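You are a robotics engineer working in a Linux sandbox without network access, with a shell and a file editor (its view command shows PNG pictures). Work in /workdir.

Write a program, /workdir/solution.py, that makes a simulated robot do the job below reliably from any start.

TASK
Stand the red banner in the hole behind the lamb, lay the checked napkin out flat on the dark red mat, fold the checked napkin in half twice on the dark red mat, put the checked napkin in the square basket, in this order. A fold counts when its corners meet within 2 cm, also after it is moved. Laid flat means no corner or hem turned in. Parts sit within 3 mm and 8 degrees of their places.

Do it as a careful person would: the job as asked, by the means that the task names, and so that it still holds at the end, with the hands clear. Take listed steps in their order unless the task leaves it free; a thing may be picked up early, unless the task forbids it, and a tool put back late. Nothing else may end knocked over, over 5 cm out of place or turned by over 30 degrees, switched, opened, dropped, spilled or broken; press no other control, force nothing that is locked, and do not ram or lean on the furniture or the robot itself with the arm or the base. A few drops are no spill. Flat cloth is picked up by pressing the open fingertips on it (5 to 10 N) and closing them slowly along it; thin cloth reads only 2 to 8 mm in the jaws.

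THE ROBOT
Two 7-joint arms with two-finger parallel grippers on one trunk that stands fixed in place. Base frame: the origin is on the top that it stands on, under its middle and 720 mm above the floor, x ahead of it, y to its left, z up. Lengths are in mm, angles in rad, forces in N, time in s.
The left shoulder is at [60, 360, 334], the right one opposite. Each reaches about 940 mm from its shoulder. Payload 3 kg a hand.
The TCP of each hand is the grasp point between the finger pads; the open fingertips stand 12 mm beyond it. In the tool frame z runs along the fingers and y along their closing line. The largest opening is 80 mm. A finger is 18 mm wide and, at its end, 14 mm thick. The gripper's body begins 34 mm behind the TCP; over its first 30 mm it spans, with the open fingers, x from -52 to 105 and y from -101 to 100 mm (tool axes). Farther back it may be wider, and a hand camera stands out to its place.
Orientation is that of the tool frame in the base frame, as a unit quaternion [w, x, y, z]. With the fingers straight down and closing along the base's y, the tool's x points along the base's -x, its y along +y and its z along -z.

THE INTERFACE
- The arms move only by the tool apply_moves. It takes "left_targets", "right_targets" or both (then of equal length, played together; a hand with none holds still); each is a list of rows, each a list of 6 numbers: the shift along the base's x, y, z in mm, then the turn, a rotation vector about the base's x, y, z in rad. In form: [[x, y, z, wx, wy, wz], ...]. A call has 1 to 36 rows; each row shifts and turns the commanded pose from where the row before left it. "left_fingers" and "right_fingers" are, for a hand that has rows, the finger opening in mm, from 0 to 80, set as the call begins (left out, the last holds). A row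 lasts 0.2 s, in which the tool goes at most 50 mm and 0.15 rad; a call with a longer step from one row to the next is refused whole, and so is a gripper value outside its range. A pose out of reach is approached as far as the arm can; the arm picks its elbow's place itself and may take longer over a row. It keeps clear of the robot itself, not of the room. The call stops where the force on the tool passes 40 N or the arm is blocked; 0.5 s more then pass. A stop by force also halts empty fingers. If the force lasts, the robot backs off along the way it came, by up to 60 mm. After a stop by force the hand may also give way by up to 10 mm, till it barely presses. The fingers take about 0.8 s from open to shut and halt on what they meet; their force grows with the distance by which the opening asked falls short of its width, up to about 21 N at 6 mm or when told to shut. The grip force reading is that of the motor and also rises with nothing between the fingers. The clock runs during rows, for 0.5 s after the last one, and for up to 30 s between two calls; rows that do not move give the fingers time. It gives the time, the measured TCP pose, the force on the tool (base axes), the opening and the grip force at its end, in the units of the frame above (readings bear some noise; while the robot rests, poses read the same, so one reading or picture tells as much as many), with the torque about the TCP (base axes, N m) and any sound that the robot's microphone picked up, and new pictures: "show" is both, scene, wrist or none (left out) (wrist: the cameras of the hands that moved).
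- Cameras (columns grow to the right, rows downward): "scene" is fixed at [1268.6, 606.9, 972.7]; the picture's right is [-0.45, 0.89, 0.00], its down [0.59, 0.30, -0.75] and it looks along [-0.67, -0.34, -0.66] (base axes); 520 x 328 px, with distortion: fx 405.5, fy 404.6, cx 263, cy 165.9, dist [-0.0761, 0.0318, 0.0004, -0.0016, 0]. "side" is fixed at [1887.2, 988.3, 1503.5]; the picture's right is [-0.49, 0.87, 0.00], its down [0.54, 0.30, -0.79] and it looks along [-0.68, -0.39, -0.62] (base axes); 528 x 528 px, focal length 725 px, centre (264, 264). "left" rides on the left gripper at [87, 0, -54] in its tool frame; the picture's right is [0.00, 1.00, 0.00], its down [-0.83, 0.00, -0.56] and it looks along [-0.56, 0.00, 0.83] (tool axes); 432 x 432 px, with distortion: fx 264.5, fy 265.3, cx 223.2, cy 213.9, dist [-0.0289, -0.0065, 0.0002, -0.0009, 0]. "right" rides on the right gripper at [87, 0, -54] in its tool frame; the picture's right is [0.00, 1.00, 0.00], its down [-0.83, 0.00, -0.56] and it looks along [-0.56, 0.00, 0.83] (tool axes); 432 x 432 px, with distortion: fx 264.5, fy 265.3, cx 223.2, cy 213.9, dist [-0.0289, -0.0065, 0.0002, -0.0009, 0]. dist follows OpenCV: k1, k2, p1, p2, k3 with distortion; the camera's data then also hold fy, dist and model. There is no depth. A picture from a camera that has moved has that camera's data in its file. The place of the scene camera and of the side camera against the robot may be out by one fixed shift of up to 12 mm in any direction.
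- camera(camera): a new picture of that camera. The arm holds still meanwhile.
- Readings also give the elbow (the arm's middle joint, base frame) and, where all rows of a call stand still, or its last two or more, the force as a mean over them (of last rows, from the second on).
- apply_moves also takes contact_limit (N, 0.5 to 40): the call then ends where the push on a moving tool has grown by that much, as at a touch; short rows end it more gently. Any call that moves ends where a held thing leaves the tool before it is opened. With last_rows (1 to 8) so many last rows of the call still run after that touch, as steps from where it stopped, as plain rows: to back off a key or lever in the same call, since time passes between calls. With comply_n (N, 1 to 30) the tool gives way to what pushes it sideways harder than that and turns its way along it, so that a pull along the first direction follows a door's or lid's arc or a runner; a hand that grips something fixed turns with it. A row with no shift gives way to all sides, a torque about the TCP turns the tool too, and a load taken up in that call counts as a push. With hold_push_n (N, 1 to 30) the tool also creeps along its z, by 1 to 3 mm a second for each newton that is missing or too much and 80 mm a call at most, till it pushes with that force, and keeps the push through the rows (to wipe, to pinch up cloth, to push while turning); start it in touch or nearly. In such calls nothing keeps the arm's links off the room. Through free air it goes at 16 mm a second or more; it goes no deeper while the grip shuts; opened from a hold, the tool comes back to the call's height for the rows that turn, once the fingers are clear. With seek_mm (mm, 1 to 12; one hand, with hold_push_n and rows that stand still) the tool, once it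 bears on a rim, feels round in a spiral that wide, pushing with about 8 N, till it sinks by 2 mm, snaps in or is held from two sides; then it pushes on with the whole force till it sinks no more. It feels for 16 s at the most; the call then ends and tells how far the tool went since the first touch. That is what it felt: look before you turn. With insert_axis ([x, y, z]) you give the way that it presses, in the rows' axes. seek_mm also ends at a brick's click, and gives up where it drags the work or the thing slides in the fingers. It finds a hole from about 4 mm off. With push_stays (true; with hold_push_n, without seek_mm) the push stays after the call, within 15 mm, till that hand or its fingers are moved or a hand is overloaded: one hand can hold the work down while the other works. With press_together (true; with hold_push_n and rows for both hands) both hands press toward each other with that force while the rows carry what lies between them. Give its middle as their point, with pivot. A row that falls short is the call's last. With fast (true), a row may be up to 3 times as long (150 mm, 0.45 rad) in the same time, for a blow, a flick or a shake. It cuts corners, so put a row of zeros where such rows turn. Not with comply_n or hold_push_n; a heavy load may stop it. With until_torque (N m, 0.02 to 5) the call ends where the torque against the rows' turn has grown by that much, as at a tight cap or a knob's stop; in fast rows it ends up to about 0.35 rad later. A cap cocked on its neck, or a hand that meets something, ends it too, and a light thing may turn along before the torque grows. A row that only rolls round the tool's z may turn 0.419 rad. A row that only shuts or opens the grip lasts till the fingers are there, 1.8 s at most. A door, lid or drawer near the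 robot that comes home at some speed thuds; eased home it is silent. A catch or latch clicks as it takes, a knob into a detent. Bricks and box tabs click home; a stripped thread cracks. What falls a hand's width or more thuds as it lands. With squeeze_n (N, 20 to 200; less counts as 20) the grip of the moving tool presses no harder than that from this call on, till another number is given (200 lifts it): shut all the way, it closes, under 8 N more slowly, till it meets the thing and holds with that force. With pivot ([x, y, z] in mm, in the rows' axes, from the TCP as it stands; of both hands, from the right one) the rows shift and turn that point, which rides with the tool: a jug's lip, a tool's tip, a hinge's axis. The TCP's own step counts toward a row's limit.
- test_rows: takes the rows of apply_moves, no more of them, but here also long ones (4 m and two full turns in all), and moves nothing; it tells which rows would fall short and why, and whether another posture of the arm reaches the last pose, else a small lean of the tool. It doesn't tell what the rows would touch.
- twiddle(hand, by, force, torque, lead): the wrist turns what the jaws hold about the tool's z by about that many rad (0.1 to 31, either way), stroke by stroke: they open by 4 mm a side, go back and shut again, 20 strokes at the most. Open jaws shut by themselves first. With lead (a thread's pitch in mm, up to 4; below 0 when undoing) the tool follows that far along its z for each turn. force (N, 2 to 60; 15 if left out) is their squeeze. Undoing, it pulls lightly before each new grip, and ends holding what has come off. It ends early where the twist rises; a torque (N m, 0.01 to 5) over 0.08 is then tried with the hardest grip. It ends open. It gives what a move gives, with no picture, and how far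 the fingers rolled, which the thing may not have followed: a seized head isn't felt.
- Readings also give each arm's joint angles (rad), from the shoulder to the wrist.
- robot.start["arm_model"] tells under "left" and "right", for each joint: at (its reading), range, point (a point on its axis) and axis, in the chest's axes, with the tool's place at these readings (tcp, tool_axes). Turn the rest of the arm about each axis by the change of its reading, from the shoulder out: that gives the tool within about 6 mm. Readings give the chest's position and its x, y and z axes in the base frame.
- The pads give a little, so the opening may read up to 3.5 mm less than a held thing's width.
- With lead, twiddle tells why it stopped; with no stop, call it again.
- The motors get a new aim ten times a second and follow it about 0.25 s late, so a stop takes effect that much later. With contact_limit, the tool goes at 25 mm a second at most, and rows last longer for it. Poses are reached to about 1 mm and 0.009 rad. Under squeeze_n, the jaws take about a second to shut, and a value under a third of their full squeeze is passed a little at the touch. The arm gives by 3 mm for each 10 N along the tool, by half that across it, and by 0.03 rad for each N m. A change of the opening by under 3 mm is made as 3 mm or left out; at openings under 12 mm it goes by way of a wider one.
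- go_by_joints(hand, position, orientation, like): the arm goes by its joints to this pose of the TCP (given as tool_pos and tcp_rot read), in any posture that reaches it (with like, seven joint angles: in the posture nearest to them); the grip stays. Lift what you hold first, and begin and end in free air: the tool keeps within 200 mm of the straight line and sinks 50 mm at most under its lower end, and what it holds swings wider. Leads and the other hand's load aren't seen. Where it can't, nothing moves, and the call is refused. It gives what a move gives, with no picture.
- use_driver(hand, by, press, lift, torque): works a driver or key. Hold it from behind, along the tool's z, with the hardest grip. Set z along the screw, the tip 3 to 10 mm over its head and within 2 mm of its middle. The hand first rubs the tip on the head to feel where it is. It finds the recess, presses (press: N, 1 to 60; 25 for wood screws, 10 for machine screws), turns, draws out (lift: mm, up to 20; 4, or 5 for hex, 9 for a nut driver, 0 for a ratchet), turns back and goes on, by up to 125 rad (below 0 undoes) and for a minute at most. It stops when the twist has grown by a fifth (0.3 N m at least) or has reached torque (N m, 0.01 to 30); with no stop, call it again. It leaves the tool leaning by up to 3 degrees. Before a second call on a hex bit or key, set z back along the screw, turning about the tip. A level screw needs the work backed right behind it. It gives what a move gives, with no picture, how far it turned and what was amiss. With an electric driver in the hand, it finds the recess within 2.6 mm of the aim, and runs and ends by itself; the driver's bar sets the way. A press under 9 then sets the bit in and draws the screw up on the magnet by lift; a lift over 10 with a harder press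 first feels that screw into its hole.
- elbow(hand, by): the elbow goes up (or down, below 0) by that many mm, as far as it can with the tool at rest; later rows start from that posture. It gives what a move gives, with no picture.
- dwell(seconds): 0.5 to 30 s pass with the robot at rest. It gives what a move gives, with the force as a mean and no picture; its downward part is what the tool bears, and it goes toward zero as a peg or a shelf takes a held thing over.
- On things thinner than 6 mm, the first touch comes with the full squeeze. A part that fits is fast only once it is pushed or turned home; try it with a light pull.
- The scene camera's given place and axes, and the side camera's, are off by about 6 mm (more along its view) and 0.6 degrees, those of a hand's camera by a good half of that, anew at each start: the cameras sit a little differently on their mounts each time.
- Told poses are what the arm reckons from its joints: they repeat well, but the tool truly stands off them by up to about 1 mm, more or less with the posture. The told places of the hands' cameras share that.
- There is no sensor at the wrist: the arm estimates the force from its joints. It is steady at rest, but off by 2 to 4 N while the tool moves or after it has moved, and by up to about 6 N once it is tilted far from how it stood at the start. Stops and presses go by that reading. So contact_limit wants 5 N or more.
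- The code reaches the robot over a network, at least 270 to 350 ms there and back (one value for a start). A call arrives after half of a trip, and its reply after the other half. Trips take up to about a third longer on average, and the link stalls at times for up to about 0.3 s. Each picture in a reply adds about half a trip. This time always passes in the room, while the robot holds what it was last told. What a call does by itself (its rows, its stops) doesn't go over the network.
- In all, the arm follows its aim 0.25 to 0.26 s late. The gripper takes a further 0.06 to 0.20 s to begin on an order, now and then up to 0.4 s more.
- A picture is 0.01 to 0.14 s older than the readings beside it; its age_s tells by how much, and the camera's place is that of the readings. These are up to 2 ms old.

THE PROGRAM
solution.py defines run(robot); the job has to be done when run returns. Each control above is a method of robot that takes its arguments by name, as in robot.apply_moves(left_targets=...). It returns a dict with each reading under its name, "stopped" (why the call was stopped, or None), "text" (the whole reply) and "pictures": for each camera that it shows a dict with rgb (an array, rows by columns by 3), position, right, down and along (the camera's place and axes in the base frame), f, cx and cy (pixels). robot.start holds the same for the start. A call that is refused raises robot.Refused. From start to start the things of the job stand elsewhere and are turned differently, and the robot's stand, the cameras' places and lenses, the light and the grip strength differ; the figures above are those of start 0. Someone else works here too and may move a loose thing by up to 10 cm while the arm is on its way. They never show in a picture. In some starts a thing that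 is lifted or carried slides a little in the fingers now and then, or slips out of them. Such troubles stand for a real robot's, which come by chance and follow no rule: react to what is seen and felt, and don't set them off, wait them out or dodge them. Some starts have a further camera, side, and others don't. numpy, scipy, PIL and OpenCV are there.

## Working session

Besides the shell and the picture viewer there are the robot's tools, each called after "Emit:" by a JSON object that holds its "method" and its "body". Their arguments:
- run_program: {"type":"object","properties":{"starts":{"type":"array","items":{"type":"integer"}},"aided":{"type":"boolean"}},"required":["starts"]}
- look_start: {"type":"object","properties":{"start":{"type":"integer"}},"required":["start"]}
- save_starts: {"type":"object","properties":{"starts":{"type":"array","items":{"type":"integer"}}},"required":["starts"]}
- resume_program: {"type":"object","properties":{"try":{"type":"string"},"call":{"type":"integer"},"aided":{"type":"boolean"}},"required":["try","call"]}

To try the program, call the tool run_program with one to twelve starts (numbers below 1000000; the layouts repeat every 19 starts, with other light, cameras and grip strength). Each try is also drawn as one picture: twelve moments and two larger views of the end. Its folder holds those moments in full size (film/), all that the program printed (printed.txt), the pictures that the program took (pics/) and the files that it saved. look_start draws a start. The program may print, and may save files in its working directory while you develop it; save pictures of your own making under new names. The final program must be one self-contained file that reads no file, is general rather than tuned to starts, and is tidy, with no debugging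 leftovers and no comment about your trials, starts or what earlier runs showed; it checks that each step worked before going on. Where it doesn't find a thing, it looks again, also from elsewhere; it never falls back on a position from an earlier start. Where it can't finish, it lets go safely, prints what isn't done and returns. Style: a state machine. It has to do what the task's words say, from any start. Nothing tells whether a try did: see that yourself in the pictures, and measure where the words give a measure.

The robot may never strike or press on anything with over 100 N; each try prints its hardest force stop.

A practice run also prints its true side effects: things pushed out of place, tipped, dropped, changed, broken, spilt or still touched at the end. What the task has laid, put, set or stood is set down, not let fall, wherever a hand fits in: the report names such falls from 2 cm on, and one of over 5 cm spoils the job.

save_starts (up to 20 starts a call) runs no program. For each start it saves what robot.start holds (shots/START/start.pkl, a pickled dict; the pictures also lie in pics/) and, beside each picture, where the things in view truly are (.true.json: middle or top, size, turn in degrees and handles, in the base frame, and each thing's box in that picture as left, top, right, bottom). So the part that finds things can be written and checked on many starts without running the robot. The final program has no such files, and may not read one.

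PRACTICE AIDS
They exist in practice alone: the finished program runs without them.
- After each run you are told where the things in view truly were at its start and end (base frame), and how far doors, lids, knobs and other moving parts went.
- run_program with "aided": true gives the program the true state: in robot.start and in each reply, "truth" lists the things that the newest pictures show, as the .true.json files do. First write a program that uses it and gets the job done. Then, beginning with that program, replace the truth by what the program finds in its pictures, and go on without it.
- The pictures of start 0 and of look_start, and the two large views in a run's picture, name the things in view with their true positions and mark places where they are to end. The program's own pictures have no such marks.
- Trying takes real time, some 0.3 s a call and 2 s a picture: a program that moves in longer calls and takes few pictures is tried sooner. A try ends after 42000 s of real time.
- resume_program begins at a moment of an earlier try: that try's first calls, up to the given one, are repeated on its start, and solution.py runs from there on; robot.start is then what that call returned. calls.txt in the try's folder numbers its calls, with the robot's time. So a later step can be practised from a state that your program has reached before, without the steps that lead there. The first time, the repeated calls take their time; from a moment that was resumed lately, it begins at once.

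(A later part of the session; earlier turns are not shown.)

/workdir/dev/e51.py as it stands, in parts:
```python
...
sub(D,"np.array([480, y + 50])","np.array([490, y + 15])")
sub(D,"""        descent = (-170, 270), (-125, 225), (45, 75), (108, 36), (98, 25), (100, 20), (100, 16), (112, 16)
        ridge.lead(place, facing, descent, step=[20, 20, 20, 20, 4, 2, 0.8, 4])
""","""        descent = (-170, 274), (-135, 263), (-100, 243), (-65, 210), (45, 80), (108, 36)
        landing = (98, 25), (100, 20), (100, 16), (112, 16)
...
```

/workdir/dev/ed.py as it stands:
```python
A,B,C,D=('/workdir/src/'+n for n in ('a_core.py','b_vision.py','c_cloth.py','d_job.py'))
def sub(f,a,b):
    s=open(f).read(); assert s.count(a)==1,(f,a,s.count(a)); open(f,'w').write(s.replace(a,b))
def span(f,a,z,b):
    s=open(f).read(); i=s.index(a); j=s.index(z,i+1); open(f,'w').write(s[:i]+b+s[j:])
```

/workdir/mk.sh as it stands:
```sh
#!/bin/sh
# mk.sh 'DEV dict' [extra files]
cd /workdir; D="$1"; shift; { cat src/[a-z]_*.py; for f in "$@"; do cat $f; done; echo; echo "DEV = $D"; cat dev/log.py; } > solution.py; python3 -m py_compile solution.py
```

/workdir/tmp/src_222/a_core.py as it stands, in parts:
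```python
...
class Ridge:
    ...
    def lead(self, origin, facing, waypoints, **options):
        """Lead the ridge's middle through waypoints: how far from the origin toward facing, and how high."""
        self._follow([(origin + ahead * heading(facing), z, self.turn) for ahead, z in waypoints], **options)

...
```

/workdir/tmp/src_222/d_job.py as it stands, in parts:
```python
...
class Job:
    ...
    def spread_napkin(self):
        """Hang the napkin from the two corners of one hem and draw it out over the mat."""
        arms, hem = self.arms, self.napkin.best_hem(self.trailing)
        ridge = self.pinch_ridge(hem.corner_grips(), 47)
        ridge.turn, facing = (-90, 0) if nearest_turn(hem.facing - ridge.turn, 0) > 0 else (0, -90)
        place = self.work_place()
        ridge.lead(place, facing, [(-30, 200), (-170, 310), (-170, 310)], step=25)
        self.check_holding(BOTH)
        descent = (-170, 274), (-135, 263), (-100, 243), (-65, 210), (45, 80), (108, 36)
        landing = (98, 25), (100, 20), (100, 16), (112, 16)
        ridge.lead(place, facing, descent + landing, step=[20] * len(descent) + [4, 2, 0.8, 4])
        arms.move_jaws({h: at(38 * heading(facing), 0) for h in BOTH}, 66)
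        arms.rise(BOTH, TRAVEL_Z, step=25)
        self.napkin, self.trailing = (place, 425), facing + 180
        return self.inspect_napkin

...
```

```bash
cd /workdir && cat src/a_core.py src/c_cloth.py
```

```text
"""Stand the banner behind the lamb, spread the napkin, fold it twice and put it in the basket.

A state machine: each state looks, acts, checks the outcome and names the next state.
All looking is done with the left hand's camera. Lengths are in mm, angles in degrees.
"""
from contextlib import suppress
from itertools import combinations, permutations

import cv2
import numpy as np
from scipy import ndimage
from scipy.spatial.transform import Rotation

LEFT, RIGHT = 'left', 'right'
BOTH = (LEFT, RIGHT)
UP = np.array([0.0, 0.0, 1.0])

# The robot
SHOULDER = {LEFT: np.array([60.0, 360.0]), RIGHT: np.array([60.0, -360.0])}
MIN_REACH, MAX_REACH = 300.0, 780.0       # from under the shoulder, with the fingers down
CAMERA_IN_TOOL = np.array([87.0, 0.0, -54.0])
CAMERA_TILT = 34.0                        # between the camera's view and the fingers
PADS_IN_TOOL = np.array([1.2, 0.0, 1.7])  # midway between the open pads' outlines
PADS_APART, FINGER_WIDTH, FINGERTIP = 89.0, 18.0, 12.0
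REST = {LEFT: np.array([520.0, 300.0, 320.0]), RIGHT: np.array([520.0, -480.0, 300.0])}
RUNWAY, RUNWAY_START = 45.0, np.array([330.0, -240.0])   # the longest line that both hands reach side by side
TRAVEL_Z = 200.0                          # the fingers clear everything on the table

# The things
MAT_SIZE, MAT_TOP = (520.0, 600.0), 4.0
BASKET_SIDE, BASKET_WALL, BASKET_RIM, BASKET_FLOOR = 220.0, 7.0, 30.0, 5.0
HOLE_RADIUS, HOLE_TOP, HOLE_DEPTH = 4.6, 22.0, 17.0
POLE_RADIUS, POLE_LENGTH = 4.0, 131.0     # from the foot to the middle of the ball
BALL_RADIUS, BALL_HEIGHT = 5.0, 138.0
CROSS_OUT, CROSS_HEIGHT = 20.0, 111.0     # the flag's cross, out from under the ball
BLOCK_TOP, BLOCK_LEAN = 24.0, 3.5         # in its block the banner leans toward its flag
GRIP_BELOW_BALL, POLE_PITCH = 18.0, 20.0  # how the hand holds the pole
NAPKIN_SIDE, CLOTH = 300.0, 1.3
CORNERS_MEET = 20.0
CHECKS = 20.0                             # a blue and a white stripe


class Setback(Exception):
    """A step did not work as planned; the state machine decides how to go on."""


class Slipped(Setback):
    """The robot stopped because something left the fingers."""


# ---------------------------------------------------------------- geometry

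def norm(v):
    return float(np.linalg.norm(v))


def unit(v):
    return np.asarray(v, float) / max(norm(v), 1e-9)


def at(p, z):
    """The point above or below p at height z."""
    return np.array([p[0], p[1], z], float)


def heading(angle):
    return np.array([np.cos(np.radians(angle)), np.sin(np.radians(angle))])


def bearing(v):
    return float(np.degrees(np.arctan2(v[1], v[0])))


def nearest_turn(angle, near, period=360.0):
    return (angle - near + period / 2) % period - period / 2 + near


def angle_between(a, b):
    return float(np.degrees(np.arccos(np.clip(unit(a) @ unit(b), -1, 1))))


def resample(path, step):
    """Points along a path, a step apart."""
    run = np.r_[0, np.cumsum(np.linalg.norm(np.diff(path, axis=0), axis=1))]
    return np.stack([np.interp(np.arange(0, run[-1], step), run, c) for c in path.T], 1)


def turn_onto(a, b):
    """The smallest rotation that takes direction a to direction b."""
    axis = unit(np.cross(a, b))
    return Rotation.from_rotvec(axis * np.radians(angle_between(a, b))).as_matrix()


def tool(yaw=0.0, pitch=0.0):
    """Fingers down and closing across the yaw's heading; pitch leans the wrist along it."""
    turn = Rotation.from_euler('ZY', [yaw, pitch], degrees=True).as_matrix()
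    return turn @ np.diag([-1.0, 1.0, -1.0])


def easy_yaw(hand, place):
    """The middle of the yaws that a hand can take over a place."""
    return bearing(place[:2] - SHOULDER[hand]) + (-45 if hand == LEFT else 45)


def reach(hand, place):
    return norm(place[:2] - SHOULDER[hand])


def within_reach(hand, place, least=MIN_REACH + 20, most=np.inf):
    """The nearest place that lies between those distances from a hand's shoulder."""
    return SHOULDER[hand] + np.clip(reach(hand, place), least, most) * unit(place[:2] - SHOULDER[hand])


def can_press(hand, place):
    """Close to its shoulder an arm does not press steadily."""
    return 460 < reach(hand, place) < MAX_REACH


# ---------------------------------------------------------------- arms

class Arms:
    """Moves the hands through absolute poses and keeps the latest readings."""

    MAX_ROWS, MAX_TURN = 36, 0.13

    def __init__(self, robot):
        self.robot = robot
        self.reply = robot.start
        self.aim = {}
        self.forget_aims(BOTH)

    def forget_aims(self, hands):
        self.aim.update({h: (self.position(h), self.rotation(h)) for h in hands})

    def position(self, hand):
        return np.array(self.reply[hand + '_tool_pos'], float)

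    def rotation(self, hand):
        w, x, y, z = self.reply[hand + '_tcp_rot']
        return Rotation.from_quat([x, y, z, w]).as_matrix()

    def opening(self, hand):
        return float(self.reply[hand + '_gripper_width'])

    def holds(self, hand):
        return 1.2 < self.opening(hand) < 12

    def send(self, rows, fingers=None, **options):
        """One call of rows for each hand; raises Setback if it ends early."""
        for hand in rows:
            options[hand + '_targets'] = [[float(x) for x in row] for row in rows[hand]]
            if fingers is not None:
                options[hand + '_fingers'] = float(fingers)
        try:
            self.reply = self.robot.apply_moves(**options)
        except self.robot.Refused as refusal:
            self.forget_aims(rows)
            raise Setback(f'a move was refused: {refusal}') from None
        if self.reply['stopped']:
            self.forget_aims(rows)
            kind = Slipped if 'left the tool' in self.reply['stopped'] else Setback
            raise kind(self.reply['stopped'].split(';')[0])

    def follow(self, paths, step=45.0, fingers=None, picture=False, slack=12.0):
        """Lead each hand through its (position, rotation) waypoints; None keeps the last one.

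        step is the length of a row: one number, or one for each waypoint.
        """
        aim = {h: self.aim[h] for h in paths}
        rows = {h: [] for h in paths}
        legs = list(zip(*paths.values()))
        for leg, length in zip(legs, np.broadcast_to(step, len(legs))):
            change = {}
            for hand, (p, r) in zip(paths, leg):
                p0, r0 = aim[hand]
                aim[hand] = (p0 if p is None else np.array(p, float), r0 if r is None else r)
                turn = Rotation.from_matrix(aim[hand][1] @ r0.T).as_rotvec()
                change[hand] = np.r_[aim[hand][0] - p0, turn]
            need = max(max(norm(c[:3]) / length, norm(c[3:]) / self.MAX_TURN) for c in change.values())
            count = max(1, int(np.ceil(need)))
            for hand in paths:
                rows[hand] += [change[hand] / count] * count
        total = len(next(iter(rows.values())))
        for first in range(0, total, self.MAX_ROWS):
            last = first + self.MAX_ROWS
            options = {'show': 'wrist'} if picture and last >= total else {}
            self.send({h: r[first:last] for h, r in rows.items()}, None if first else fingers, **options)
        self.aim.update(aim)
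        for hand, (p, r) in aim.items():
            askew = Rotation.from_matrix(r @ self.rotation(hand).T).magnitude()
            if norm(p - self.position(hand)) > slack or askew > 0.1:
                self.forget_aims(paths)
                raise Setback(f'the {hand} hand fell short of its aim')

    def go(self, hand, position=None, rotation=None, **options):
        self.follow({hand: [(position, rotation)]}, **options)

    def shift(self, shifts, **options):
        self.follow({h: [(self.aim[h][0] + d, None)] for h, d in shifts.items()}, **options)

    def rise(self, hands, z, **options):
        """Bring those of the hands that are lower up to z."""
        low = [h for h in hands if self.aim[h][0][2] < z - 1]
        if low:
            self.follow({h: [(at(self.aim[h][0], np.clip(45, self.aim[h][0][2], z)), None),
                             (at(within_reach(h, self.aim[h][0]), z), None)] for h in low}, **options)

    def lower_until_touch(self, hands, depth, force=7):
        """Lower the hands slowly until they meet something; returns how far they went."""
        aim, top = dict(self.aim), self.position(hands[0])[2]
        with suppress(Setback):
            self.send({h: [-depth / 30 * np.r_[UP, 0, 0, 0]] * 30 for h in hands}, contact_limit=force)
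        self.aim.update({h: (at(aim[h][0], self.position(h)[2]), aim[h][1]) for h in hands})
        return top - self.position(hands[0])[2]

    def travel(self, hand, position, rotation, **options):
        """Go to a pose over the top of everything on the table, turning the way the wrist can."""
        poses = self.aim[hand], (position, rotation)
        here, there = (p if p[2] > TRAVEL_Z else at(within_reach(hand, p), TRAVEL_Z) for p, _ in poses)
        yaws = [nearest_turn(bearing(r[:, 1]) - 90, easy_yaw(hand, p)) for p, r in poses]
        midway = [((here + there) / 2, tool(np.mean(yaws)))] if np.ptp(yaws) > 150 else []
        self.follow({hand: [(here, None), *midway, (there, rotation), (position, None), (None, None)]}, **options)

    def untwist(self, hand):
        """Bring an arm that has begun to wind itself up back to its plain posture."""
        joints = self.reply[hand + '_joint angles']
        if abs(joints[2]) > 0.58 or abs(joints[6] + np.pi / 4) > 2.7:
            with suppress(Setback):
                self.rise([hand], 300)
            plain = np.multiply(self.robot.start[hand + '_joint angles'], (0, 1, 0, 1, 0, 1, 0))
            with suppress(self.robot.Refused):
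                self.reply = self.robot.go_by_joints(hand=hand, position=REST[hand].tolist(),
                                                     orientation=[0, 0, 1, 0], like=plain.tolist())
            self.forget_aims([hand])

    def set_fingers(self, hands, opening):
        with suppress(Slipped):
            self.send({h: [np.zeros(6)] for h in hands}, opening)

    def move_jaws(self, shifts, opening):
        """Bring the fingers to an opening in steps while each hand shifts, so that one fingertip can stand still."""
        now = max(self.opening(h) for h in shifts)
        steps = max(1, int(abs(opening - now) / 11.5))
        for width in np.linspace(now, opening, steps + 1)[1:]:
            with suppress(Slipped):
                self.follow({h: [(self.aim[h][0] + d / steps, None), (None, None)] for h, d in shifts.items()},
                            fingers=width)


class Ridge:
    """Both hands, back to back, with a ridge of cloth between them; turn is the bearing from left to right."""

    def __init__(self, arms, length, turn, pitch, splay=0.0):
        self.arms, self.length, self.turn, self.pitch, self.splay = arms, length, turn, pitch, splay

    def _follow(self, stages, **options):
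        self.arms.follow({hand: [(at(middle + side * (self.length / 2 + 1) * heading(turn), z),
                                  tool(turn + yaw, self.pitch)) for middle, z, turn in stages]
                          for hand, side, yaw in ((LEFT, -1, self.splay), (RIGHT, 1, 180 - self.splay))}, **options)

    def lead(self, origin, facing, waypoints, **options):
        """Lead the ridge's middle through waypoints: how far from the origin toward facing, and how high."""
        self._follow([(origin + ahead * heading(facing), z, self.turn) for ahead, z in waypoints], **options)

    def swing(self, place, z, turn, **options):
        """Carry the ridge to a place and turn it on the way, keeping its length."""
        middle = np.mean([self.arms.aim[hand][0][:2] for hand in BOTH], 0)
        stages = zip(np.linspace(middle, place, 5)[1:], np.linspace(self.turn, turn, 5)[1:])
        self.turn = turn
        self._follow([(point, z, turn) for point, turn in stages] + [(place, z, turn)] * 4, **options)


# ---------------------------------------------------------------- the napkin's shape

def left_of(direction):
    return np.array([-direction[1], direction[0]])


def deal(grips):
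    """Which hand takes which of two grips, each a place and a closing direction."""
    return dict(zip(BOTH, sorted(grips, key=lambda grip: grip[0] @ heading(-55))))


def within_press(grips):
    return all(can_press(hand, grip[0]) for hand, grip in deal(grips).items())


class Corner:
    """A corner of an outline, with the directions of the hems that leave it."""

    def __init__(self, outline, index):
        self.index = index
        self.ahead, self.behind, meet = self.hems(outline, 6, 32)
        self.angle = (bearing(self.behind) - bearing(self.ahead)) % 360
        self.inward = heading(bearing(self.ahead) + self.angle / 2)
        self.point = meet if norm(meet - outline[index]) < 7 else outline[index]
        self.ideal = self.hems(outline, 22, 70)[2]
        self.blunt = float(((outline - self.ideal) @ self.inward).min())

    def hems(self, outline, near, far):
        """The directions of the two hems between those distances from the corner, and where their lines meet."""
        arms = [outline[(self.index + sign * np.arange(near, far)) % len(outline)] for sign in (1, -1)]
        ahead, behind = (unit(outer.mean(0) - inner.mean(0)) for inner, outer in (np.split(arm, 2) for arm in arms))
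        run = np.linalg.lstsq(np.c_[ahead, -behind], arms[1].mean(0) - arms[0].mean(0), rcond=None)[0][0]
        return ahead, behind, arms[0].mean(0) + run * ahead


class Napkin:
    """The napkin's outline from above: anticlockwise points, a millimetre apart."""

    def __init__(self, view, outline, whole):
        self.view, self.whole = view, whole
        smooth = ndimage.gaussian_filter1d(outline, 2.0, axis=0, mode='wrap')
        self.outline = resample(np.r_[smooth, smooth[:1]], 1.0)
        self.share = area(self.outline) / NAPKIN_SIDE ** 2
        self.box = Box(self.outline)

    def corners(self):
        """The places at which the outline juts out sharply."""
        ahead, behind = (np.roll(self.outline, shift, 0) - self.outline for shift in (-20, 20))
        angle = np.degrees(np.arctan2(*behind.T[::-1]) - np.arctan2(*ahead.T[::-1])) % 360
        sharpest = angle == ndimage.minimum_filter1d(angle, 41, mode='wrap')
        return [Corner(self.outline, index) for index in np.flatnonzero(sharpest & (angle < 130))]

    def nose(self, course, depth):
        """The middle and the width of the outline at a depth behind its foremost point along course."""
        axes = np.array([heading(course), heading(course + 90)])
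        ahead, aside = (self.outline @ axes.T).T
        aside = aside[ahead > ahead.max() - depth]
        return (ahead.max() - depth, (aside.min() + aside.max()) / 2) @ axes, np.ptp(aside)

    def corner_gap(self, course):
        """About how far apart the stacked corners lie that point along course: fanned out, they make a broad nose."""
        return self.nose(course, 10)[1] - 11

    def corner_toward(self, direction):
        return Corner(self.outline, int(np.argmax(self.outline @ direction)))

    def stretch(self, first, second):
        """The outline from one corner on to another."""
        count = (second.index - first.index) % len(self.outline) + 1
        return np.roll(self.outline, -first.index, 0)[:count]

    def side(self, facing):
        """The side whose outward bearing is nearest to facing."""
        return Side(self, *(self.corner_toward(heading(self.box.facing(facing) + turn)) for turn in (-45, 45)))

    def sides(self):
        return [self.side(self.box.yaw + turn) for turn in (0, 90, 180, 270)]

    def best_hem(self, facing):
        """The stretch within reach that looks most like a whole hem and faces that way, or None."""
        sides = [Side(self, a, b) for a, b in permutations(self.corners(), 2)]
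        hems = [s for s in sides if 200 < s.length < 320 and s.flaw() < 140 * self.share and s.in_reach()]
        return min(hems, default=None, key=lambda s: s.flaw() - 25 * heading(s.facing) @ heading(facing))

    def diagonal(self):
        """Grips for two corners that lie so far apart that they are opposite ones, or None."""
        first, second = (self.corner_toward(sign * self.box.axes[np.argmax(self.box.size)]) for sign in (1, -1))
        grips = [(c.point + 32 * c.inward, left_of(c.inward)) for c in (first, second)]
        return grips if within_press(grips) and norm(first.point - second.point) > 365 else None

    def white_stripe(self, point, along):
        """How far along from a point the middle of the nearest white stripe lies."""
        run, across = np.meshgrid(np.arange(-2 * CHECKS, 2 * CHECKS), np.arange(-6, CHECKS - 6))
        places = point + np.dstack([run, across]) @ [along, left_of(along)]
        light = self.view.sample(np.dstack([places, np.full_like(run, MAT_TOP + CLOTH)]))[0][..., 0].mean(0)
        wave = (light - light.mean()) * np.hanning(len(light)) @ np.exp(2j * np.pi * run[0] / CHECKS)
        return np.angle(wave) * CHECKS / (2 * np.pi)

    def halving_grips(self):
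        """Grips at the middles of two opposite hems, both on the same edge of the same stripe."""
        (first, forth), (second, back) = grips = [self.side(facing).middle_grip(12) for facing in (0, 180)]
        stripes = np.array([self.white_stripe(*grip) for grip in grips])
        shifts = min((nearest_turn(stripes + (edge, -edge), 0, CHECKS) for edge in (-CHECKS / 4, CHECKS / 4)), key=norm)
        return [(first + shifts[0] * forth, forth), (second + shifts[1] * back, back)]

    def bluntest_corner(self):
        return max((side.first for side in self.sides()), key=lambda corner: corner.blunt)

    def slack(self, facing):
        """By how much the two hems that run toward facing fall short of their length."""
        return [max(NAPKIN_SIDE - self.side(facing + turn).length, 0) for turn in (-90, 90)]

    def is_flat(self):
        straight = all(side.length > 278 and side.bend < 18 for side in self.sides())
        return straight and self.share > 0.92 and self.bluntest_corner().blunt < 11.5

    def is_folded(self, times):
        short, long = np.sort(self.box.size)
        if times == 1:
            straight = all(side.bend < 16 for side in self.sides())
            return straight and 0.47 < self.share < 0.52 and short < 162 and 295 < long < 319
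        return 0.21 < self.share < 0.3 and long < 180

    def is_packet(self):
        return 0.18 < self.share < 0.3 and self.box.size.max() < 190


class Side:
    """The part of a napkin's outline between two of its corners."""

    def __init__(self, napkin, first, second):
        self.first, self.second = first, second
        self.points = napkin.stretch(first, second)
        self.length = norm(second.point - first.point)
        self.along = unit(second.point - first.point)
        self.facing = bearing(self.along) - 90
        self.bend = float(np.abs((self.points - first.point) @ left_of(self.along)).max())

    def flaw(self):
        """How unlike a whole hem with two square corners this side is."""
        skew = sum(max(abs(corner.angle - 90) - 20, 0) for corner in (self.first, self.second))
        return abs(self.length - NAPKIN_SIDE) + abs(len(self.points) - NAPKIN_SIDE) + self.bend + skew

    def in_reach(self):
        return within_press(self.corner_grips())

    def middle_grip(self, inset, onward=0.0):
        """A place set in from the side's middle, and the side's direction there."""
        run = (self.points - self.first.point) @ self.along - onward
        a, b = (self.points[np.argmin(np.abs(run - self.length / 2 - reach))] for reach in (-30, 30))
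        return (a + b) / 2 + inset * left_of(unit(b - a)), unit(b - a)

    def corner_grips(self, depth=33.0, inset=12.0):
        """For each end, a place on the adjoining side and a closing direction across this one."""
        ends = ((self.first.point, self.first.behind, self.first.ahead),
                (self.second.point, self.second.ahead, self.second.behind))
        return [(point + depth * adjoining + inset * own, unit(adjoining + left_of(self.along)))
                for point, adjoining, own in ends]


def find_napkin(view, grounds, z, half=340, cell=1.0):
    """The napkin, or None. On the grounds' warm colours all of it shows, elsewhere its blue checks do."""
    plan = Plan(view, at(view.origin, z), half, cell)
    r, _, b = channels(plan.rgb)
    on_ground = np.any([plan.within(ground.corners(-10)) for ground in grounds if ground], 0)
    checks = plan.closed(is_blue(plan.rgb) & plan.seen, 22)
    cloth = plan.opened(np.where(on_ground, (b > 0.8 * r) & plan.seen, checks), 5)
    for outline in plan.outlines(cloth)[:4]:
        inside = plan.within(outline)
        if area(outline) > 5000 and checks[inside].mean() > 0.6 and np.percentile(r[inside], 85) > 0.5:
            rim = ndimage.binary_dilation(inside, iterations=3)
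            return Napkin(view, outline, whole=bool(plan.seen[rim].all()))
    return None
```

```bash
cd /workdir && cat > dev/e52.py <<'EOF'
from ed import *
sub(D,"""        descent = (-170, 274), (-135, 263), (-100, 243), (-65, 210), (45, 80), (108, 36)
        landing = (98, 25), (100, 20), (100, 16), (112, 16)
        ridge.lead(place, facing, descent + landing, step=[20] * len(descent) + [4, 2, 0.8, 4])
""","""        descent = (-170, 270), (-125, 225), (45, 75), (108, 36), (98, 25), (100, 20), (100, 16), (112, 16)
        ridge.lead(place, facing, descent, step=[20, 20, 20, 20, 4, 2, 0.8, 4])
""")
EOF
cd dev && PYTHONPATH=. python3 e52.py && cd .. && cp -r src tmp/src_223 && ./mk.sh "{}"
```

```text
(no output)
```

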